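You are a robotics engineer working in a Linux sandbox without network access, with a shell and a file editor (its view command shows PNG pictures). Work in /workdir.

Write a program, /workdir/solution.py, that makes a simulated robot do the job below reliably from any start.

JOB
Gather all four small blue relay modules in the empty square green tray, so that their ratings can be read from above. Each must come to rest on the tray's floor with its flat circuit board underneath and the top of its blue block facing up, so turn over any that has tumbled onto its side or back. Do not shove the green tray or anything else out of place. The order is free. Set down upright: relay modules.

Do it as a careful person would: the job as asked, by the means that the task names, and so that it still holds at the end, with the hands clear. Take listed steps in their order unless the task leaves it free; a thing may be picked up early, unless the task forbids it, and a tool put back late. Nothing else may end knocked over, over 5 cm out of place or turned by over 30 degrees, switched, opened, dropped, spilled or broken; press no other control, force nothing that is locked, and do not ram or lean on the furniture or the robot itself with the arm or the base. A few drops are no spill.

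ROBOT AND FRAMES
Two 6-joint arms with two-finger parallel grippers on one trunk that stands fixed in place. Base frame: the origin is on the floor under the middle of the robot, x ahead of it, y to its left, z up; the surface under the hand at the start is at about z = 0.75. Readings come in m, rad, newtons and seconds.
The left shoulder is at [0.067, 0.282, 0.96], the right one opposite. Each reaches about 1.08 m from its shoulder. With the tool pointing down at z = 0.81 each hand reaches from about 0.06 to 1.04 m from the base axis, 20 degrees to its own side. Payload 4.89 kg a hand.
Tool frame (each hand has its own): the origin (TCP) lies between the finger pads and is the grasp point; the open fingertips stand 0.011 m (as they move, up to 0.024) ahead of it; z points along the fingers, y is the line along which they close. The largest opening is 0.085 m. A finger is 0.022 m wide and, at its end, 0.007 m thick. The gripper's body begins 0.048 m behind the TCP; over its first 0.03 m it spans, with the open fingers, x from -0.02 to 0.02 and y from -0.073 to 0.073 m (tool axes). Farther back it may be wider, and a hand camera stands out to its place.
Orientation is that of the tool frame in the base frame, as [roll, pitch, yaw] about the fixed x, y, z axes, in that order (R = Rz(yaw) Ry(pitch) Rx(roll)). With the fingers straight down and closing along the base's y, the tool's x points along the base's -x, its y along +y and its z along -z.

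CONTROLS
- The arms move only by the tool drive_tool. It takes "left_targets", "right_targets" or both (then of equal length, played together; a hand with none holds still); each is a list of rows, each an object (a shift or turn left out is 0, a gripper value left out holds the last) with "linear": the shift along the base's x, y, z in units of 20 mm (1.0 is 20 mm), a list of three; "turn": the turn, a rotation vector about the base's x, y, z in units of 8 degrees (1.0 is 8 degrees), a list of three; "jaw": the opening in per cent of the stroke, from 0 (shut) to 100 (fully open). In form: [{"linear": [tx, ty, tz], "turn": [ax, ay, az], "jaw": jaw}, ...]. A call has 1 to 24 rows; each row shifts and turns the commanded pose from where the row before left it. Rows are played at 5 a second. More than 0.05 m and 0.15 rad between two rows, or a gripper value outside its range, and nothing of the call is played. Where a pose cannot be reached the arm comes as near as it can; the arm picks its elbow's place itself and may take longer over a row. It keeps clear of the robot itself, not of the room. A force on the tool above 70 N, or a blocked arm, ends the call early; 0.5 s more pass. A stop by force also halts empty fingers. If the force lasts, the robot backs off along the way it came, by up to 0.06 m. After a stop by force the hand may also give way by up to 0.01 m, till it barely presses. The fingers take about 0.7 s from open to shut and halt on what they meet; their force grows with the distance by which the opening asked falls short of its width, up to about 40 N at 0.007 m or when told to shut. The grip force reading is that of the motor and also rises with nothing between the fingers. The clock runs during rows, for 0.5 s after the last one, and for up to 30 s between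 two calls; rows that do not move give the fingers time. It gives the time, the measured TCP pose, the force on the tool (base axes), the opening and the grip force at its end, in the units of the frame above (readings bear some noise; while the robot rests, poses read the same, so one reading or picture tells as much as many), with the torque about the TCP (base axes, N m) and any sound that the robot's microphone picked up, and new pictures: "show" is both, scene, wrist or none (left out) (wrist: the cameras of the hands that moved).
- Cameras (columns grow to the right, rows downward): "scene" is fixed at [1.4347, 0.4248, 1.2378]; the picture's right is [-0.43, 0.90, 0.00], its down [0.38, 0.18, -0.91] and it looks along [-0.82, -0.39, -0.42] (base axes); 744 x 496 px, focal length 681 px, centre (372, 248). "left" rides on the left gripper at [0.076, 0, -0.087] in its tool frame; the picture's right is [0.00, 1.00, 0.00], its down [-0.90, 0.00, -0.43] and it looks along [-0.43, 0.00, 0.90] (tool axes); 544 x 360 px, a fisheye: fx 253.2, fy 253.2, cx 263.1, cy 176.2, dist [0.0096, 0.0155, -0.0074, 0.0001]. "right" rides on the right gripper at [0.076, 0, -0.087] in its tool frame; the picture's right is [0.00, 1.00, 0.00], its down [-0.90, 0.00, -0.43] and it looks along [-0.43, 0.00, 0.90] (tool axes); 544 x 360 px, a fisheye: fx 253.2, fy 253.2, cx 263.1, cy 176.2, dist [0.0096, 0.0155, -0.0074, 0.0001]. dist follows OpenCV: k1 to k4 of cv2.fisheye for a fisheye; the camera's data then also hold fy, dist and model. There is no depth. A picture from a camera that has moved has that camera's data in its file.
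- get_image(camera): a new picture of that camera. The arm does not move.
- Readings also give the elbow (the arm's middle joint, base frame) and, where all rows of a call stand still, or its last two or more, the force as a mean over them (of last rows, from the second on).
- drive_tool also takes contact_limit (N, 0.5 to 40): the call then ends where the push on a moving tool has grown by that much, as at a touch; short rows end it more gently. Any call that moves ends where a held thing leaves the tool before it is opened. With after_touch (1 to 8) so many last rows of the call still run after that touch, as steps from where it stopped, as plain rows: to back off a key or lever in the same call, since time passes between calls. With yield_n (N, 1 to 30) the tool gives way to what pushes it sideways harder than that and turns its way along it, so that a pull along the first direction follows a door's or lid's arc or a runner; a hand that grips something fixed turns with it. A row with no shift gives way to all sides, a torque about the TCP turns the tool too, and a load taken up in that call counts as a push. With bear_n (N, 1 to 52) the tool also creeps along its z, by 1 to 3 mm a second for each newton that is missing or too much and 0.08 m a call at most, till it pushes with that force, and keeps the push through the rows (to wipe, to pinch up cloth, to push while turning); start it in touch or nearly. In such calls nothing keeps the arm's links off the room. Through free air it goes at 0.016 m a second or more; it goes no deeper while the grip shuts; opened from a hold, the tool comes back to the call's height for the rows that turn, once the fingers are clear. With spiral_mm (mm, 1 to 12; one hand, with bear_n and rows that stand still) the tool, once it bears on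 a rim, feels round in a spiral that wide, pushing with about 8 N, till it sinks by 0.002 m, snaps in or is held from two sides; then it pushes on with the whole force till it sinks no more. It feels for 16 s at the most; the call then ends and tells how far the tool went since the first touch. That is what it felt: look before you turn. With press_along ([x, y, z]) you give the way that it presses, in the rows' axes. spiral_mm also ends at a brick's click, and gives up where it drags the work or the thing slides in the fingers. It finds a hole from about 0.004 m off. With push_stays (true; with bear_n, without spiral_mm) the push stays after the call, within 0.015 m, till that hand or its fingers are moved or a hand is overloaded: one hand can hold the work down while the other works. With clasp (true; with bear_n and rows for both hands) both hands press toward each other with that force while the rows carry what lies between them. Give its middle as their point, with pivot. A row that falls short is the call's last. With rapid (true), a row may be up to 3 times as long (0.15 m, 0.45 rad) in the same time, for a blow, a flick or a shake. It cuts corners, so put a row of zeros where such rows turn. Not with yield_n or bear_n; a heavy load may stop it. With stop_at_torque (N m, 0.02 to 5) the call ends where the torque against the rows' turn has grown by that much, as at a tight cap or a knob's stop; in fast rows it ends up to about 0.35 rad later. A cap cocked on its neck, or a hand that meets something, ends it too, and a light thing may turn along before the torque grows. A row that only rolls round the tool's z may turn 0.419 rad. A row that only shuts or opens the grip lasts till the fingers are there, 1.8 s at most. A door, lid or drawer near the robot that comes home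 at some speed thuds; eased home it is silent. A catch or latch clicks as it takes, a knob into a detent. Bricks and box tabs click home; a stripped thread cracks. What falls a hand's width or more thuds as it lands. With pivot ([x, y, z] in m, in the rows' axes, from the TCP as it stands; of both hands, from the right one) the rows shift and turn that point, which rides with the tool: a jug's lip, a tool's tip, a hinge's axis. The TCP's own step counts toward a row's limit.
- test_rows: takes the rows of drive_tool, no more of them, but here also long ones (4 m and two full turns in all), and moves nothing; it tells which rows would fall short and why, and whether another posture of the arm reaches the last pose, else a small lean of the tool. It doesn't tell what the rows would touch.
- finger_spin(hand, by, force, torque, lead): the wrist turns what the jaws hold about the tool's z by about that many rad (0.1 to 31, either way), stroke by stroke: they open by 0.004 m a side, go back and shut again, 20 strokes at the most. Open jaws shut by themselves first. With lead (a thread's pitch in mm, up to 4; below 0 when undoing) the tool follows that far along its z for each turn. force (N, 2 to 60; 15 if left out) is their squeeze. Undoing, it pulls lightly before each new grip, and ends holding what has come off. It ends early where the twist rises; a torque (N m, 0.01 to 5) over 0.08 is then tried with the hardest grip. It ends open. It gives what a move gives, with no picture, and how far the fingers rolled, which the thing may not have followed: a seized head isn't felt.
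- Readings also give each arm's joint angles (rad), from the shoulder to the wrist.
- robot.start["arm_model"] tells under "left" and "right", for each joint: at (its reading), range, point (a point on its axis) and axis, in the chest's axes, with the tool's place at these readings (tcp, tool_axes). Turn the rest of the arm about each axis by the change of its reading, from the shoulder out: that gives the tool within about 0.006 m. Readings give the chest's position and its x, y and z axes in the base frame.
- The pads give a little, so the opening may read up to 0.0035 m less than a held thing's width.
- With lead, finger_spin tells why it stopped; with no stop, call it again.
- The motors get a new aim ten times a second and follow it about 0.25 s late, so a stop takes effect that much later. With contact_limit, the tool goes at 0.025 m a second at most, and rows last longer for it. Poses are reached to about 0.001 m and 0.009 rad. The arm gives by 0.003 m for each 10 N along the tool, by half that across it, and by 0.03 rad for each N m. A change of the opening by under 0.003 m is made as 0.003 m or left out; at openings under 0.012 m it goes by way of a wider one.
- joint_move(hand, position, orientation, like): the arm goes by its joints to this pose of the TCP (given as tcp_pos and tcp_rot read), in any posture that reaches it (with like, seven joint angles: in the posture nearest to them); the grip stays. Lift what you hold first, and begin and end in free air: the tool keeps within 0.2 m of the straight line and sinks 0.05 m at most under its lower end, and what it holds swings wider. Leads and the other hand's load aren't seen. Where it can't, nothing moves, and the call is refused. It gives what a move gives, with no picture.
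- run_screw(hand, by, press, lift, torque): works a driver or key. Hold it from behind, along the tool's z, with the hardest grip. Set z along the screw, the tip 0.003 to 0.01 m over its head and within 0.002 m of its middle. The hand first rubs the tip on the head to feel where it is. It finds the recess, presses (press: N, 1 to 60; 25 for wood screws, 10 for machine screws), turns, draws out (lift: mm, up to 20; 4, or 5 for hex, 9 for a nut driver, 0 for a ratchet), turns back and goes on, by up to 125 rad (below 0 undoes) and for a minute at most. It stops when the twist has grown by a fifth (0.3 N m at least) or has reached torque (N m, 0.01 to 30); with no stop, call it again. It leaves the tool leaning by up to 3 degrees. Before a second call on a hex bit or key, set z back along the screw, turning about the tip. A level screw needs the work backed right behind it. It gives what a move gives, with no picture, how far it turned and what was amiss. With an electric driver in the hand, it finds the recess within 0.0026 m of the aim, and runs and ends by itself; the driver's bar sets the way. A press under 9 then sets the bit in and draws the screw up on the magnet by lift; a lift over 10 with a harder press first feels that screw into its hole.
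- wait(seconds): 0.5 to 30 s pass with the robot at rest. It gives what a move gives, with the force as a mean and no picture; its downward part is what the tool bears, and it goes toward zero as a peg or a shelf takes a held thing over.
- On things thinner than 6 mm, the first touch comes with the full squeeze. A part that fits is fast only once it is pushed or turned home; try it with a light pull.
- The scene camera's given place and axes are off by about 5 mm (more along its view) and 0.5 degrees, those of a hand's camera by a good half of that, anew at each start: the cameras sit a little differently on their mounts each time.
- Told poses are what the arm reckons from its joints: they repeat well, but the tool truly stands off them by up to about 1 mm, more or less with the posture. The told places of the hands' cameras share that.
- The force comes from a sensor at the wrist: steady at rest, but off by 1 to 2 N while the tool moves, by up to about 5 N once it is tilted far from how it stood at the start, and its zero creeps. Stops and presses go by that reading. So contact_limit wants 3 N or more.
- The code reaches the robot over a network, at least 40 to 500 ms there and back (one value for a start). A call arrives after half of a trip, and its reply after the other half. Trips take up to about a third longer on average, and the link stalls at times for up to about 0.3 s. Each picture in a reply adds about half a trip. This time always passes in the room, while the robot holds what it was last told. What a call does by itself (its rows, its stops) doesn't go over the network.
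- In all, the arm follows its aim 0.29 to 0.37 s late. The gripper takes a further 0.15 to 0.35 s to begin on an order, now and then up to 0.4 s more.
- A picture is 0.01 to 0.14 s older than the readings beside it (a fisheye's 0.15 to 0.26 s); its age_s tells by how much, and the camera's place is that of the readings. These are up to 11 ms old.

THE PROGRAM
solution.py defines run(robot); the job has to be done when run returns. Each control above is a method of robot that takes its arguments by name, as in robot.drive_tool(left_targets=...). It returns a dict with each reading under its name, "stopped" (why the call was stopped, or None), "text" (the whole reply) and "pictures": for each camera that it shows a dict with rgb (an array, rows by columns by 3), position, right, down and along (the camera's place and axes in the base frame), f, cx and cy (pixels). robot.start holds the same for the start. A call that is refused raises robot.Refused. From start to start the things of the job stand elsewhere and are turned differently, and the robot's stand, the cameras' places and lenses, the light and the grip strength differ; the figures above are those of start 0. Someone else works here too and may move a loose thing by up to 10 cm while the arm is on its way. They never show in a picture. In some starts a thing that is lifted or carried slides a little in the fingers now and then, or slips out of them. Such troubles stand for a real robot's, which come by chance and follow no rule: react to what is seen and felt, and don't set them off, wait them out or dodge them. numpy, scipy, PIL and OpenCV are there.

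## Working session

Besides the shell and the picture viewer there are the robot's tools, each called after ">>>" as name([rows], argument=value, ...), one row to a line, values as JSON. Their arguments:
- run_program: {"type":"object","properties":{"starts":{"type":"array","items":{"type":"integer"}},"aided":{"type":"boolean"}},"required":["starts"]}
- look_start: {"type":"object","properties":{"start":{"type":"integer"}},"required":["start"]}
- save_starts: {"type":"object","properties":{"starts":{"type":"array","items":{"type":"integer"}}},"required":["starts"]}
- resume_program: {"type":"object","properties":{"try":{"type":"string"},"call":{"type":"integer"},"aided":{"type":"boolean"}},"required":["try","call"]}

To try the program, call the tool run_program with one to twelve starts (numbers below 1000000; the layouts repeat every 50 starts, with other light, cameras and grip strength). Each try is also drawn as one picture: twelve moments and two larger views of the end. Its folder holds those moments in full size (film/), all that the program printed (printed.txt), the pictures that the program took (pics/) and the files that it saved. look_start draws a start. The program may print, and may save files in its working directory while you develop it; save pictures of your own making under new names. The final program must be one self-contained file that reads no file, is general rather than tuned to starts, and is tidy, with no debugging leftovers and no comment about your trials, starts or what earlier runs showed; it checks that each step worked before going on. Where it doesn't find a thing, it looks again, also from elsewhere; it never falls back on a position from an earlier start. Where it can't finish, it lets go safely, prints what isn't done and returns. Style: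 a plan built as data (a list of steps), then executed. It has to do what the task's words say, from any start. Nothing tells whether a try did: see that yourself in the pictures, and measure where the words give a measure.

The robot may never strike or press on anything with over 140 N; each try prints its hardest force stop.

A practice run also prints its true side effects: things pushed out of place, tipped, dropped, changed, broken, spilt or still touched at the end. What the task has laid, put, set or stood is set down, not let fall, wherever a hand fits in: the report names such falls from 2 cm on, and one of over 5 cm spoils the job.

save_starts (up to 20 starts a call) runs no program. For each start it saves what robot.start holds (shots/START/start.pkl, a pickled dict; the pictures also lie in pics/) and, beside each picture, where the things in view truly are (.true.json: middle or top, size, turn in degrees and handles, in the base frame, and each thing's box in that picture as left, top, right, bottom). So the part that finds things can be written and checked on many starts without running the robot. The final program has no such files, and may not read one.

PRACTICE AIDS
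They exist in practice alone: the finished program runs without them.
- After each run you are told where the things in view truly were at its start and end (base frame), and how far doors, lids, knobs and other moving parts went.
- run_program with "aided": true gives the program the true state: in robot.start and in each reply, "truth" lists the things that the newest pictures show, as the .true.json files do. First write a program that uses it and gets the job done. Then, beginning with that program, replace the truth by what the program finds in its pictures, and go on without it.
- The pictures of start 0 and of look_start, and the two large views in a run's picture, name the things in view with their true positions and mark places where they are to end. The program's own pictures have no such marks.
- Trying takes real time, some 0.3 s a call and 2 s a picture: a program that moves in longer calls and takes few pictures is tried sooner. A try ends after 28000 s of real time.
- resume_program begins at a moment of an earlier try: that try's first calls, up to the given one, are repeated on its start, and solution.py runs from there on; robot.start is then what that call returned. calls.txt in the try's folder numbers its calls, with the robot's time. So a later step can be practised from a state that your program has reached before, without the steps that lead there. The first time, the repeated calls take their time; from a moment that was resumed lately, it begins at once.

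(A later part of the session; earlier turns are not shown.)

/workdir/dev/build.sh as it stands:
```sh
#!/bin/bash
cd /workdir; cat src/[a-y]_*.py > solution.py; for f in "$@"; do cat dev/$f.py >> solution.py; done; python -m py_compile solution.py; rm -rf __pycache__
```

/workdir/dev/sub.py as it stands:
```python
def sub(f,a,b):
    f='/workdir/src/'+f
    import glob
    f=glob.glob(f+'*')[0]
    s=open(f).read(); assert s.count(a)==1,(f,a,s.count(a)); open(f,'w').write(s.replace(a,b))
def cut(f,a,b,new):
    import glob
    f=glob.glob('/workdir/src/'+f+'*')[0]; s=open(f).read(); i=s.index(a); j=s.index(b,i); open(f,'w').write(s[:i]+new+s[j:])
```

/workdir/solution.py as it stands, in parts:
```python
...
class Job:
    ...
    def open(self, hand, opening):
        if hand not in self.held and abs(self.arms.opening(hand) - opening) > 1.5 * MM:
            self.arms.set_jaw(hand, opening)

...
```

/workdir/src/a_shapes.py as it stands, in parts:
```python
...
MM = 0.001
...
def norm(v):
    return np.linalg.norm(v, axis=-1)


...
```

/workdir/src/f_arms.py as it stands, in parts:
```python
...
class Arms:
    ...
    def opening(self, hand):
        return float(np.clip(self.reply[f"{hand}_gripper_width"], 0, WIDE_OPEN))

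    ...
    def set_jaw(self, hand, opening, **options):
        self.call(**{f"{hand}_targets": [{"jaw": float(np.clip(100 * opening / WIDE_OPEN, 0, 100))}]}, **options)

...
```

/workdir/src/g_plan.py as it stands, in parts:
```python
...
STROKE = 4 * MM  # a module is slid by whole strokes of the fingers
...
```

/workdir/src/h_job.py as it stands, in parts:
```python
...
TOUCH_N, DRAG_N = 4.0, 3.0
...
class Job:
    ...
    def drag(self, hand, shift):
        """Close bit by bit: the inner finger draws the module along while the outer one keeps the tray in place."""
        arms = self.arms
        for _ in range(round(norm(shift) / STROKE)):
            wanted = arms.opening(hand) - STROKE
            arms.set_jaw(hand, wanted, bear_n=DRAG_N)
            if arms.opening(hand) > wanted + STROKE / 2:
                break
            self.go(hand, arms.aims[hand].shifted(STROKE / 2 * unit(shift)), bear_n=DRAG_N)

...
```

View /workdir/pics/b.png

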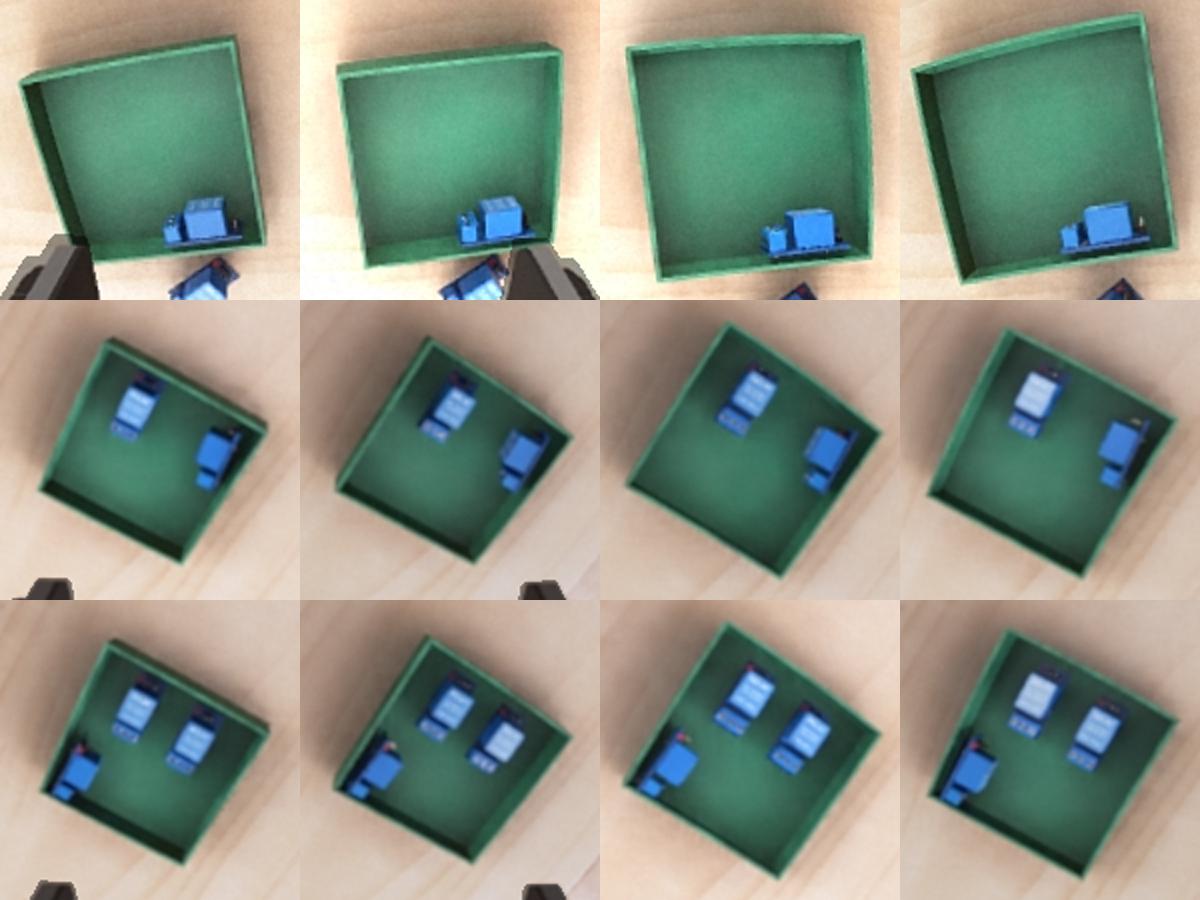

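```bash
cd /workdir/dev; python - <<'E'
from sub import *
sub('h_','''        for _ in range(round(norm(shift) / STROKE)):
            wanted = arms.opening(hand) - STROKE
            arms.set_jaw(hand, wanted, bear_n=DRAG_N)
            if arms.opening(hand) > wanted + STROKE / 2:
''','''        for opening in arms.opening(hand) - np.arange(STROKE, norm(shift) + MM, STROKE):
            arms.set_jaw(hand, opening, bear_n=DRAG_N)
            if arms.opening(hand) > opening + 1.2 * STROKE:  # something has jammed
''')
E
grep 'track mod' ../runs/035_start323/notes.txt | cut -c1-120; rm -rf src_v12; cp -r ../src src_v12; ./build.sh desc trace rec
```

```text
 108   138    track mod d [ 0.  -0.2  0. ] 0.2deg m 0.95 err [ 1.  -0.9 -0.3] yaw 172 tilt 0
 182   263    track mod d [ 0.9 -4.2  0. ] 0.8deg m 0.95 err [ 1.5 -2.8  0.1] yaw -45 tilt 94
 216   324    track mod d [-1.5  2.9  0. ] 0.1deg m 0.95 err [-2.1 -0.7 -0.3] yaw 90 tilt 0
 268   414    track mod d [0.2 0.9 0. ] 0.3deg m 0.88 err [-1.1 -2.2 -0.3] yaw 167 tilt 0
 336   528    track mod d [2.8 0.5 0. ] 0.4deg m 0.89 err [ 2.2 -3.2  0.1] yaw -40 tilt 94
 371   590    track mod d [-1.8  2.7  0. ] 0.3deg m 0.95 err [-2.8 -0.9 -0.3] yaw 90 tilt 0
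 439   702    track mod d [0.9 0.1 0. ] 0.2deg m 0.90 err [0.9 0.1 0.1] yaw -139 tilt 94
 472   762    track mod d [-2.1 -2.2  0. ] 0.3deg m 0.95 err [-2.5 -1.1 -0.3] yaw 90 tilt 0
 607   966    track mod d [-0.7  0.9  0. ] 1.4deg m 0.83 err [-1.9 -1.9 -0.3] yaw 134 tilt 0
 681  1080    track mod d [ 0.9 -3.9  0. ] 0.5deg m 0.83 err [ 0.8 -3.   0.1] yaw -50 tilt 94
 714  1136    track mod d [-1.3  2.6  0. ] 0.2deg m 0.95 err [-2.4 -1.3 -0.3] yaw 90 tilt 0
 748  1195    track mod d [0.5 3.9 0. ] 0.3deg m 0.95 err [-0.8  0.2 -0.3] yaw 0 tilt 0
 797  1278    track mod d [0.  0.1 0. ] 0.1deg m 0.84 err [ 0.9 -1.4 -0.4] yaw -51 tilt 0
```

>>> run_program(starts=[371,375,376,378,379,380], aided=true)

```text
start 371: the program ran to its end; ended at 538 s after 326 calls; force stops 0; side effects: none; picture: runs/036_start371/film.png
truly, at the start (base frame, m): relay module middle [0.877, -0.283, 0.762], turned -51.0 degrees; pin tray top [0.7, 0.106, 0.752], turned -135.0 degrees; relay module middle [0.642, -0.025, 0.758], turned -139.0 degrees; relay module middle [0.694, 0.28, 0.759], turned 145.0 degrees; relay module middle [0.489, -0.137, 0.759], turned 98.0 degrees; fuse carrier middle [0.673, -0.248, 0.813], turned -135.0 degrees; pulse dial middle [0.639, -0.201, 0.805], turned to -60.0 degrees (shut -120.0, open 120.0); fire button middle [0.663, -0.164, 0.797], slid to -0.0 (shut 0.0, open 0.002); auto switch middle [0.688, -0.139, 0.8], turned to 8.0 degrees (shut 8.0, open -8.0); driver power plug middle [0.762, -0.162, 0.817], turned -135.0 degrees; coil driver middle [0.689, -0.18, 0.781], turned -135.0 degrees; arm switch middle [0.712, -0.115, 0.8], turned to 8.0 degrees (shut 8.0, open -8.0); pin tray middle [0.7, 0.106, 0.76], turned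 -135.0 degrees; pliers handle middle [0.642, -0.339, 0.755], turned to 0.0 degrees (shut 0.0, open 30.0); usb cable middle [0.696, -0.389, 0.782]; long-nose pliers middle [0.61, -0.351, 0.755], turned 139.0 degrees
truly, at the end (base frame, m): relay module middle [0.704, 0.135, 0.761], turned -45.0 degrees; pin tray top [0.7, 0.106, 0.752], turned -135.0 degrees; relay module middle [0.727, 0.111, 0.761], turned 135.0 degrees; relay module middle [0.671, 0.105, 0.761], turned 135.0 degrees; relay module middle [0.698, 0.077, 0.761], turned 135.0 degrees; coil lead middle [0.519, -0.602, 0.796]; taped coil middle [0.553, -0.625, 0.789], turned -98.0 degrees; sensor wire middle [0.496, -0.428, 0.754]; sensor wire middle [0.504, -0.428, 0.755]; coil lead middle [0.525, -0.415, 0.754]; coil lead middle [0.513, -0.408, 0.752]; charcoal track curve middle [0.631, -0.507, 0.783], turned -135.0 degrees; speckled track curve middle [0.589, -0.759, 0.787], turned -135.0 degrees; usb plug middle [0.669, -0.565, 0.759], turned 5.0 degrees; controller board middle [0.674, -0.619, 0.757], turned 5.0 degrees; long-nose pliers middle [0.61, -0.351, 0.755], turned 139.0 degrees
truly, parts that move: pulse dial turns from -120 (shut) to 120 (open) degrees: -60 at the start, -60 to -60 on the way, -60 at the end; fire button slides from 0 (shut) to 2 (open) mm: -0 at the start, -0 to -0 on the way, -0 at the end; auto switch turns from 8 (shut) to -8 (open) degrees: 8 at the start, 8 to 8 on the way, 8 at the end; arm switch turns from 8 (shut) to -8 (open) degrees: 8 at the start, 8 to 8 on the way, 8 at the end; pliers handle turns from 0 (shut) to 30 (open) degrees: 0 at the start, 0 to 0 on the way, 0 at the end; volts dial turns from -120 (shut) to 120 (open) degrees: 0 at the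 start, 0 to 0 on the way, 0 at the end; supply power switch turns from 8 (shut) to -8 (open) degrees: 8 at the start, 8 to 8 on the way, 8 at the end; front long box flap turns from 0 (shut) to 190 (open) degrees: 229 at the start, 229 to 229 on the way, 229 at the end
All four relay modules stand upright in the tray.

start 375: the program ran to its end; ended at 648 s after 328 calls; force stops 0; side effects: none; picture: runs/036_start375/film.png
truly, at the start (base frame, m): relay module middle [0.876, -0.212, 0.762], turned -51.0 degrees; pin tray top [0.7, 0.177, 0.752], turned -135.0 degrees; relay module middle [0.642, 0.046, 0.758], turned -139.0 degrees; relay module middle [0.762, 0.359, 0.759], turned 50.0 degrees; relay module middle [0.557, 0.081, 0.759], turned -166.0 degrees; fuse carrier middle [0.672, -0.177, 0.813], turned -135.0 degrees; usb cable middle [0.696, -0.319, 0.782]; sensor wire middle [0.764, -0.324, 0.773]; sensor wire middle [0.768, -0.322, 0.773]; coil lead middle [0.751, -0.438, 0.818]; pulse dial middle [0.639, -0.13, 0.805], turned to -60.0 degrees (shut -120.0, open 120.0); two-pin connector middle [0.677, -0.31, 0.752], turned -136.0 degrees; pliers handle middle [0.642, -0.268, 0.755], turned to 0.0 degrees (shut 0.0, open 30.0); bright copper coil middle [0.757, -0.399, 0.789], turned -11.0 degrees; driver power plug middle [0.762, -0.091, 0.817], turned -135.0 degrees; long-nose pliers middle [0.61, -0.28, 0.755], turned 139.0 degrees
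truly, at the end (base frame, m): relay module middle [0.697, 0.148, 0.761], turned -45.0 degrees; pin tray top [0.7, 0.177, 0.752], turned -135.0 degrees; relay module middle [0.729, 0.179, 0.761], turned 135.0 degrees; relay module middle [0.703, 0.204, 0.761], turned 135.0 degrees; relay module middle [0.671, 0.173, 0.761], turned -45.0 degrees; steel ball middle [0.549, -0.579, 0.798], turned -135.0 degrees; taped coil middle [0.552, -0.555, 0.789], turned -98.0 degrees; sensor wire middle [0.616, -0.588, 0.791]; sensor wire middle [0.617, -0.576, 0.792]; speckled track curve middle [0.589, -0.689, 0.787], turned -135.0 degrees; sensor wire middle [0.496, -0.358, 0.754]; jumper pin middle [0.652, -0.563, 0.77], turned 5.0 degrees; sensor wire middle [0.504, -0.358, 0.755]; charcoal track curve middle [0.631, -0.436, 0.783], turned -135.0 degrees; jumper wire middle [0.692, -0.569, 0.796]; coil lead middle [0.524, -0.345, 0.754]
truly, parts that move: pulse dial turns from -120 (shut) to 120 (open) degrees: -60 at the start, -60 to -60 on the way, -60 at the end; pliers handle turns from 0 (shut) to 30 (open) degrees: 0 at the start, 0 to 0 on the way, 0 at the end; fire button slides from 0 (shut) to 2 (open) mm: -0 at the start, -0 to -0 on the way, -0 at the end; auto switch turns from 8 (shut) to -8 (open) degrees: 8 at the start, 8 to 8 on the way, 8 at the end; arm switch turns from 8 (shut) to -8 (open) degrees: 8 at the start, 8 to 8 on the way, 8 at the end; volts dial turns from -120 (shut) to 120 (open) degrees: 0 at the start, 0 to 0 on the way, 0 at the end; supply power switch turns from 8 (shut) to -8 (open) degrees: 8 at the start, 8 to 8 on the way, 8 at the end; front long box flap turns from 0 (shut) to 190 (open) degrees: 229 at the start, 229 to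 229 on the way, 229 at the end
All four relay modules stand upright in the tray.

start 376: the program ran to its end; ended at 459 s after 303 calls; force stops 0; side effects: none; picture: runs/036_start376/film.png
truly, at the start (base frame, m): relay module middle [0.876, -0.283, 0.762], turned -51.0 degrees; pin tray top [0.7, 0.106, 0.752], turned -135.0 degrees; relay module middle [0.642, -0.025, 0.758], turned -139.0 degrees; relay module middle [0.78, 0.211, 0.759], turned -154.0 degrees; relay module middle [0.68, -0.004, 0.759], turned -130.0 degrees; fuse carrier middle [0.672, -0.248, 0.813], turned -135.0 degrees; pulse dial middle [0.639, -0.201, 0.805], turned to -60.0 degrees (shut -120.0, open 120.0); fire button middle [0.663, -0.164, 0.797], slid to -0.0 (shut 0.0, open 0.002); auto switch middle [0.688, -0.139, 0.8], turned to 8.0 degrees (shut 8.0, open -8.0); coil driver middle [0.689, -0.18, 0.781], turned -135.0 degrees; pliers handle middle [0.642, -0.339, 0.755], turned to 0.0 degrees (shut 0.0, open 30.0); long-nose pliers middle [0.61, -0.351, 0.755], turned 139.0 degrees; driver power plug middle [0.762, -0.162, 0.817], turned -135.0 degrees; usb cable middle [0.696, -0.389, 0.782]; arm switch middle [0.712, -0.115, 0.8], turned to 8.0 degrees (shut 8.0, open -8.0); two-pin connector middle [0.677, -0.381, 0.752], turned -136.0 degrees
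truly, at the end (base frame, m): relay module middle [0.699, 0.077, 0.761], turned -45.0 degrees; pin tray top [0.7, 0.106, 0.752], turned -135.0 degrees; relay module middle [0.731, 0.108, 0.761], turned 135.0 degrees; relay module middle [0.704, 0.132, 0.761], turned -45.0 degrees; relay module middle [0.672, 0.101, 0.761], turned -45.0 degrees; coil lead middle [0.519, -0.602, 0.796]; taped coil middle [0.552, -0.625, 0.789], turned -98.0 degrees; sensor wire middle [0.496, -0.428, 0.754]; sensor wire middle [0.504, -0.428, 0.755]; sensor wire middle [0.617, -0.646, 0.792]; sensor wire middle [0.616, -0.659, 0.791]; coil lead middle [0.524, -0.415, 0.754]; coil lead middle [0.513, -0.408, 0.752]; charcoal track curve middle [0.631, -0.507, 0.783], turned -135.0 degrees; speckled track curve middle [0.589, -0.759, 0.787], turned -135.0 degrees; jumper wire middle [0.692, -0.64, 0.796]
truly, parts that move: pulse dial turns from -120 (shut) to 120 (open) degrees: -60 at the start, -60 to -60 on the way, -60 at the end; fire button slides from 0 (shut) to 2 (open) mm: -0 at the start, -0 to -0 on the way, -0 at the end; auto switch turns from 8 (shut) to -8 (open) degrees: 8 at the start, 8 to 8 on the way, 8 at the end; pliers handle turns from 0 (shut) to 30 (open) degrees: 0 at the start, 0 to 0 on the way, 0 at the end; arm switch turns from 8 (shut) to -8 (open) degrees: 8 at the start, 8 to 8 on the way, 8 at the end; volts dial turns from -120 (shut) to 120 (open) degrees: 0 at the start, 0 to 0 on the way, 0 at the end; supply power switch turns from 8 (shut) to -8 (open) degrees: 8 at the start, 8 to 8 on the way, 8 at the end; front long box flap turns from 0 (shut) to 190 (open) degrees: 229 at the start, 229 to 229 on the way, 229 at the end
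All four relay modules stand upright in the tray.

start 378: the program ran to its end; ended at 650 s after 360 calls; force stops 0; side effects: none; picture: runs/036_start378/film.png
truly, at the start (base frame, m): relay module middle [0.876, -0.283, 0.762], turned -51.0 degrees; pin tray top [0.7, 0.106, 0.752], turned -135.0 degrees; relay module middle [0.642, -0.025, 0.758], turned -139.0 degrees; relay module middle [0.951, 0.383, 0.759], turned 167.0 degrees; relay module middle [0.692, -0.032, 0.759], turned 83.0 degrees; fuse carrier middle [0.672, -0.248, 0.813], turned -135.0 degrees; pulse dial middle [0.639, -0.201, 0.805], turned to -60.0 degrees (shut -120.0, open 120.0); fire button middle [0.663, -0.164, 0.797], slid to -0.0 (shut 0.0, open 0.002); auto switch middle [0.688, -0.139, 0.8], turned to 8.0 degrees (shut 8.0, open -8.0); driver power plug middle [0.762, -0.162, 0.817], turned -135.0 degrees; coil driver middle [0.689, -0.18, 0.781], turned -135.0 degrees; pliers handle middle [0.642, -0.339, 0.755], turned to 0.0 degrees (shut 0.0, open 30.0); arm switch middle [0.712, -0.115, 0.8], turned to 8.0 degrees (shut 8.0, open -8.0); usb cable middle [0.696, -0.389, 0.782]; long-nose pliers middle [0.61, -0.351, 0.755], turned 139.0 degrees; two-pin connector middle [0.677, -0.381, 0.752], turned -136.0 degrees
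truly, at the end (base frame, m): relay module middle [0.697, 0.078, 0.761], turned -45.0 degrees; pin tray top [0.7, 0.106, 0.752], turned -135.0 degrees; relay module middle [0.73, 0.111, 0.761], turned -45.0 degrees; relay module middle [0.703, 0.135, 0.761], turned 135.0 degrees; relay module middle [0.671, 0.104, 0.761], turned 135.0 degrees; coil lead middle [0.519, -0.602, 0.796]; taped coil middle [0.552, -0.625, 0.789], turned -98.0 degrees; sensor wire middle [0.496, -0.428, 0.754]; sensor wire middle [0.504, -0.428, 0.755]; coil lead middle [0.524, -0.415, 0.754]; coil lead middle [0.513, -0.408, 0.752]; charcoal track curve middle [0.631, -0.507, 0.783], turned -135.0 degrees; speckled track curve middle [0.589, -0.759, 0.787], turned -135.0 degrees; usb plug middle [0.669, -0.565, 0.759], turned 5.0 degrees; controller board middle [0.674, -0.619, 0.757], turned 5.0 degrees; long-nose pliers middle [0.61, -0.351, 0.755], turned 139.0 degrees
truly, parts that move: pulse dial turns from -120 (shut) to 120 (open) degrees: -60 at the start, -60 to -60 on the way, -60 at the end; fire button slides from 0 (shut) to 2 (open) mm: -0 at the start, -0 to -0 on the way, -0 at the end; auto switch turns from 8 (shut) to -8 (open) degrees: 8 at the start, 8 to 8 on the way, 8 at the end; pliers handle turns from 0 (shut) to 30 (open) degrees: 0 at the start, 0 to 0 on the way, 0 at the end; arm switch turns from 8 (shut) to -8 (open) degrees: 8 at the start, 8 to 8 on the way, 8 at the end; volts dial turns from -120 (shut) to 120 (open) degrees: 0 at the start, 0 to 0 on the way, 0 at the end; supply power switch turns from 8 (shut) to -8 (open) degrees: 8 at the start, 8 to 8 on the way, 8 at the end; front long box flap turns from 0 (shut) to 190 (open) degrees: 229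 at the start, 229 to 229 on the way, 229 at the end
centre_over_module: the module doesn't show where it was
All four relay modules stand upright in the tray.

start 379: the program ran to its end; ended at 525 s after 322 calls; force stops 0; side effects: none; picture: runs/036_start379/film.png
truly, at the start (base frame, m): relay module middle [0.806, -0.212, 0.762], turned -51.0 degrees; pin tray top [0.629, 0.177, 0.752], turned -135.0 degrees; relay module middle [0.571, 0.046, 0.758], turned -139.0 degrees; relay module middle [0.786, 0.474, 0.759], turned 85.0 degrees; relay module middle [0.556, 0.114, 0.759], turned -71.0 degrees; fuse carrier middle [0.602, -0.177, 0.813], turned -135.0 degrees; driver power plug middle [0.691, -0.091, 0.817], turned -135.0 degrees; pulse dial middle [0.569, -0.13, 0.805], turned to -60.0 degrees (shut -120.0, open 120.0); fire button middle [0.593, -0.093, 0.797], slid to -0.0 (shut 0.0, open 0.002); auto switch middle [0.617, -0.068, 0.8], turned to 8.0 degrees (shut 8.0, open -8.0); coil driver middle [0.619, -0.109, 0.781], turned -135.0 degrees; arm switch middle [0.641, -0.044, 0.8], turned to 8.0 degrees (shut 8.0, open -8.0); usb cable middle [0.625, -0.319, 0.782]; sensor wire middle [0.697, -0.321, 0.773]; sensor wire middle [0.694, -0.323, 0.773]; pliers handle middle [0.572, -0.268, 0.755], turned to 0.0 degrees (shut 0.0, open 30.0)
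truly, at the end (base frame, m): pin tray top [0.629, 0.177, 0.752], turned -135.0 degrees; relay module middle [0.626, 0.149, 0.761], turned 135.0 degrees; relay module middle [0.632, 0.206, 0.761], turned 135.0 degrees; relay module middle [0.6, 0.174, 0.761], turned -45.0 degrees; coil lead middle [0.448, -0.531, 0.796]; steel ball middle [0.478, -0.578, 0.798], turned -135.0 degrees; taped coil middle [0.482, -0.554, 0.789], turned -98.0 degrees; speckled track curve middle [0.518, -0.689, 0.787], turned -135.0 degrees; jumper wire middle [0.621, -0.569, 0.796]; jumper wire middle [0.634, -0.587, 0.799]; charcoal track curve middle [0.56, -0.436, 0.783], turned -135.0 degrees; jumper wire middle [0.636, -0.575, 0.791]; controller board middle [0.603, -0.548, 0.757], turned 5.0 degrees; usb plug middle [0.599, -0.494, 0.759], turned 5.0 degrees; sensor wire middle [0.425, -0.358, 0.754]; sensor wire middle [0.433, -0.357, 0.755]
truly, parts that move: pulse dial turns from -120 (shut) to 120 (open) degrees: -60 at the start, -60 to -60 on the way, -60 at the end; fire button slides from 0 (shut) to 2 (open) mm: -0 at the start, -0 to -0 on the way, -0 at the end; auto switch turns from 8 (shut) to -8 (open) degrees: 8 at the start, 8 to 8 on the way, 8 at the end; arm switch turns from 8 (shut) to -8 (open) degrees: 8 at the start, 8 to 8 on the way, 8 at the end; pliers handle turns from 0 (shut) to 30 (open) degrees: 0 at the start, 0 to 0 on the way, 0 at the end; volts dial turns from -120 (shut) to 120 (open) degrees: 0 at the start, 0 to 0 on the way, 0 at the end; supply power switch turns from 8 (shut) to -8 (open) degrees: 8 at the start, 8 to 8 on the way, 8 at the end; front long box flap turns from 0 (shut) to 190 (open) degrees: 229 at the start, 229 to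 229 on the way, 229 at the end
All four relay modules stand upright in the tray.

start 380: the program ran to its end; ended at 589 s after 378 calls; force stops 0; side effects: none; picture: runs/036_start380/film.png
truly, at the start (base frame, m): relay module middle [0.806, -0.212, 0.762], turned -51.0 degrees; pin tray top [0.629, 0.177, 0.752], turned -135.0 degrees; relay module middle [0.571, 0.046, 0.758], turned -139.0 degrees; relay module middle [0.837, 0.401, 0.759], turned -177.0 degrees; relay module middle [0.472, 0.098, 0.759], turned -105.0 degrees; pin tray middle [0.629, 0.177, 0.76], turned -135.0 degrees; steel ball middle [0.478, -0.579, 0.798], turned -135.0 degrees; taped coil middle [0.482, -0.555, 0.789], turned -98.0 degrees; sensor wire middle [0.546, -0.576, 0.792]; sensor wire middle [0.545, -0.588, 0.791]; volts dial middle [0.786, 0.071, 0.805], turned to 0.0 degrees (shut -120.0, open 120.0); banana plug middle [0.764, 0.059, 0.77], turned -135.0 degrees; speckled track curve middle [0.518, -0.689, 0.787], turned -135.0 degrees; banana plug middle [0.75, 0.046, 0.77], turned -135.0 degrees; sensor circuit board middle [0.852, 0.173, 0.758], turned -135.0 degrees; jumper wire middle [0.621, -0.569, 0.796]
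truly, at the end (base frame, m): pin tray top [0.629, 0.177, 0.752], turned -135.0 degrees; relay module middle [0.629, 0.148, 0.761], turned 135.0 degrees; relay module middle [0.634, 0.206, 0.761], turned 135.0 degrees; relay module middle [0.602, 0.172, 0.761], turned -45.0 degrees; coil lead middle [0.448, -0.531, 0.796]; steel ball middle [0.478, -0.579, 0.798], turned -135.0 degrees; taped coil middle [0.482, -0.555, 0.789], turned -98.0 degrees; sensor wire middle [0.545, -0.588, 0.791]; sensor wire middle [0.546, -0.576, 0.792]; speckled track curve middle [0.518, -0.689, 0.787], turned -135.0 degrees; jumper wire middle [0.621, -0.569, 0.796]; jumper wire middle [0.633, -0.587, 0.799]; charcoal track curve middle [0.56, -0.436, 0.783], turned -135.0 degrees; jumper wire middle [0.636, -0.575, 0.791]; controller board middle [0.603, -0.548, 0.757], turned 5.0 degrees; usb plug middle [0.598, -0.494, 0.759], turned 5.0 degrees
truly, parts that move: volts dial turns from -120 (shut) to 120 (open) degrees: 0 at the start, 0 to 0 on the way, 0 at the end; pulse dial turns from -120 (shut) to 120 (open) degrees: -60 at the start, -60 to -60 on the way, -60 at the end; fire button slides from 0 (shut) to 2 (open) mm: -0 at the start, -0 to -0 on the way, -0 at the end; auto switch turns from 8 (shut) to -8 (open) degrees: 8 at the start, 8 to 8 on the way, 8 at the end; arm switch turns from 8 (shut) to -8 (open) degrees: 8 at the start, 8 to 8 on the way, 8 at the end; pliers handle turns from 0 (shut) to 30 (open) degrees: 0 at the start, 0 to 0 on the way, 0 at the end; supply power switch turns from 8 (shut) to -8 (open) degrees: 8 at the start, 8 to 8 on the way, 8 at the end; front long box flap turns from 0 (shut) to 190 (open) degrees: 229 at the start, 229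 to 229 on the way, 229 at the end
centre_over_module: the module doesn't show where it was
travel: the module slipped out of the fingers
All four relay modules stand upright in the tray.
```

```bash
cd /workdir; md5sum solution.py; diff -rq src dev/src_v12; for d in runs/03[56]_*; do python - $d <<'E'
import sys,re,numpy as np
E=[list(map(float,re.search(r'err \[([^]]*)\]',l).group(1).split())) for l in open(sys.argv[1]+'/notes.txt') if 'track mod' in l and 'err' in l]
E=np.array(E); n=np.hypot(E[:,0],E[:,1]); n=n[n<10]
print(sys.argv[1][5:],len(n),'mean %.1f max %.1f'%(n.mean(),n.max()), [l.split('mount_offset')[1].strip() for l in open(sys.argv[1]+'/notes.txt') if 'mount_offset' in l])
E
done; for s in 379 380; do tail -7 runs/036_start$s/notes.txt | cut -c1-140; done; sed -n 1,140p src/c_fit.py | sed -n '/^def mount_offset/,$p'
```

```text
817c2f552c061fb4d071efb6a31f3a19  solution.py
035_start320 10 mean 1.5 max 2.8 ['[-1.5  2.7  1.2]', '[-0.6 -2.4  4.3]']
035_start322 11 mean 1.1 max 2.2 ['[-3.5 -1.4  5.9]', '[-0.7  2.8  3.2]']
035_start323 13 mean 2.4 max 3.9 ['[3.9 1.6 0.2]', '[-4.1 -1.3  0.8]']
035_start324 15 mean 1.0 max 2.6 ['[0.  0.4 0.3]', '[ 1.1  1.  -4.5]']
035_start327 11 mean 1.6 max 2.7 ['[-0.3  1.9  5.2]', '[ 2.9  0.4 -5. ]']
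035_start331 9 mean 1.4 max 2.3 ['[-0.8 -0.3  2. ]', '[ 0.7 -0.3 -1.3]']
036_start371 5 mean 1.5 max 2.2 ['[2.6 5.3 1. ]', '[-0.6 -1.4  1.2]']
036_start375 5 mean 1.0 max 1.7 ['[-1.5  0.6  2.2]', '[-0.1  2.9 -1.7]']
036_start376 5 mean 1.9 max 3.9 ['[-0.4 -0.7  0.5]', '[-2.2 -0.9  0.7]']
036_start378 5 mean 1.3 max 2.8 ['[-1.1  1.   2.3]', '[0.5 1.4 0.7]']
036_start379 5 mean 1.4 max 2.2 ['[-1.9  4.2  6.8]', '[-0.8 -3.3  3.6]']
036_start380 6 mean 1.0 max 1.5 ['[-1.4  0.2 -2.6]', '[-3.3  0.2  2.4]']
 318   503    module_at (0.6002 0.1747 0.7607 yawY -45.2 tilt 0) m 0.87 err [ 0.2  0.7 -0.3] yaw -45 tilt 0
 318   503    module_at (0.6321 0.2067 0.7607 yawY 135.4 tilt 0) m 0.91 err [ 0.1  0.7 -0.3] yaw 135 tilt 0
 318   503    module_at (0.6592 0.1810 0.7607 yawY -44.4 tilt 0) m 0.91 err [ 0.2  1.  -0.3] yaw -45 tilt 0
 318   503    module_at (0.6265 0.1504 0.7607 yawY 135.1 tilt 0) m 0.92 err [ 0.5  1.4 -0.3] yaw 135 tilt 0
 318   503    module_at (0.6002 0.1747 0.7607 yawY -45.2 tilt 0) m 0.92 err [ 0.2  0.7 -0.3] yaw -45 tilt 0
 318   503 inspect right tcp [0.5484 0.1894 0.8899] w 84.8 F [1.0, -0.5, 0.2] 
cpu 144
 374   572    module_at (0.6285 0.1474 0.7607 yawY 134.6 tilt 0) m 0.86 err [-0.5 -0.6 -0.3] yaw 135 tilt 0
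 374   572    module_at (0.6342 0.2046 0.7607 yawY 134.8 tilt 0) m 0.96 err [ 0.2 -1.4 -0.3] yaw 135 tilt 0
 374   572    module_at (0.6018 0.1714 0.7607 yawY -45.2 tilt 0) m 0.99 err [-0.2 -0.6 -0.3] yaw -45 tilt 0
 374   572    module_at (0.6584 0.1780 0.7607 yawY -44.9 tilt 0) m 0.97 err [ 0.4 -1.  -0.3] yaw -45 tilt 0
 374   572    module_at (0.6285 0.1474 0.7607 yawY 134.6 tilt 0) m 0.99 err [-0.5 -0.6 -0.3] yaw 135 tilt 0
 374   572 inspect right tcp [0.55   0.1905 0.8899] w 85.0 F [-0.2, 0.0, -0.6] 
cpu 168
def mount_offset(views):
    """How far a hand's camera sits off its told place, from the far corners of its open, dark pads."""
    view = copy.copy(views[0])
    view.rgb = np.sort([v.rgb for v in views], axis=0)[int(0.85 * len(views))]
    view.visible = np.ones_like(view.visible)
    pads = pad_boxes(view.opening)[::2] + (0.8 * MM, 0, MM)  # as their rounded outline shows
    fingers = view.tool
    for _ in range(4):
        patches = [Patch(view, fingers(corner), 5 * MM, darkness) for corner in (pads[0, 3], pads[1, 1])]
        fingers, _ = fit_pose(patches, pads, fingers, ANY_WAY[:3], rounds=12)
    offset = view.tool.R.T @ (view.tool.p - fingers.p)
    return offset if norm(offset) < 15 * MM else np.zeros(3)
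```

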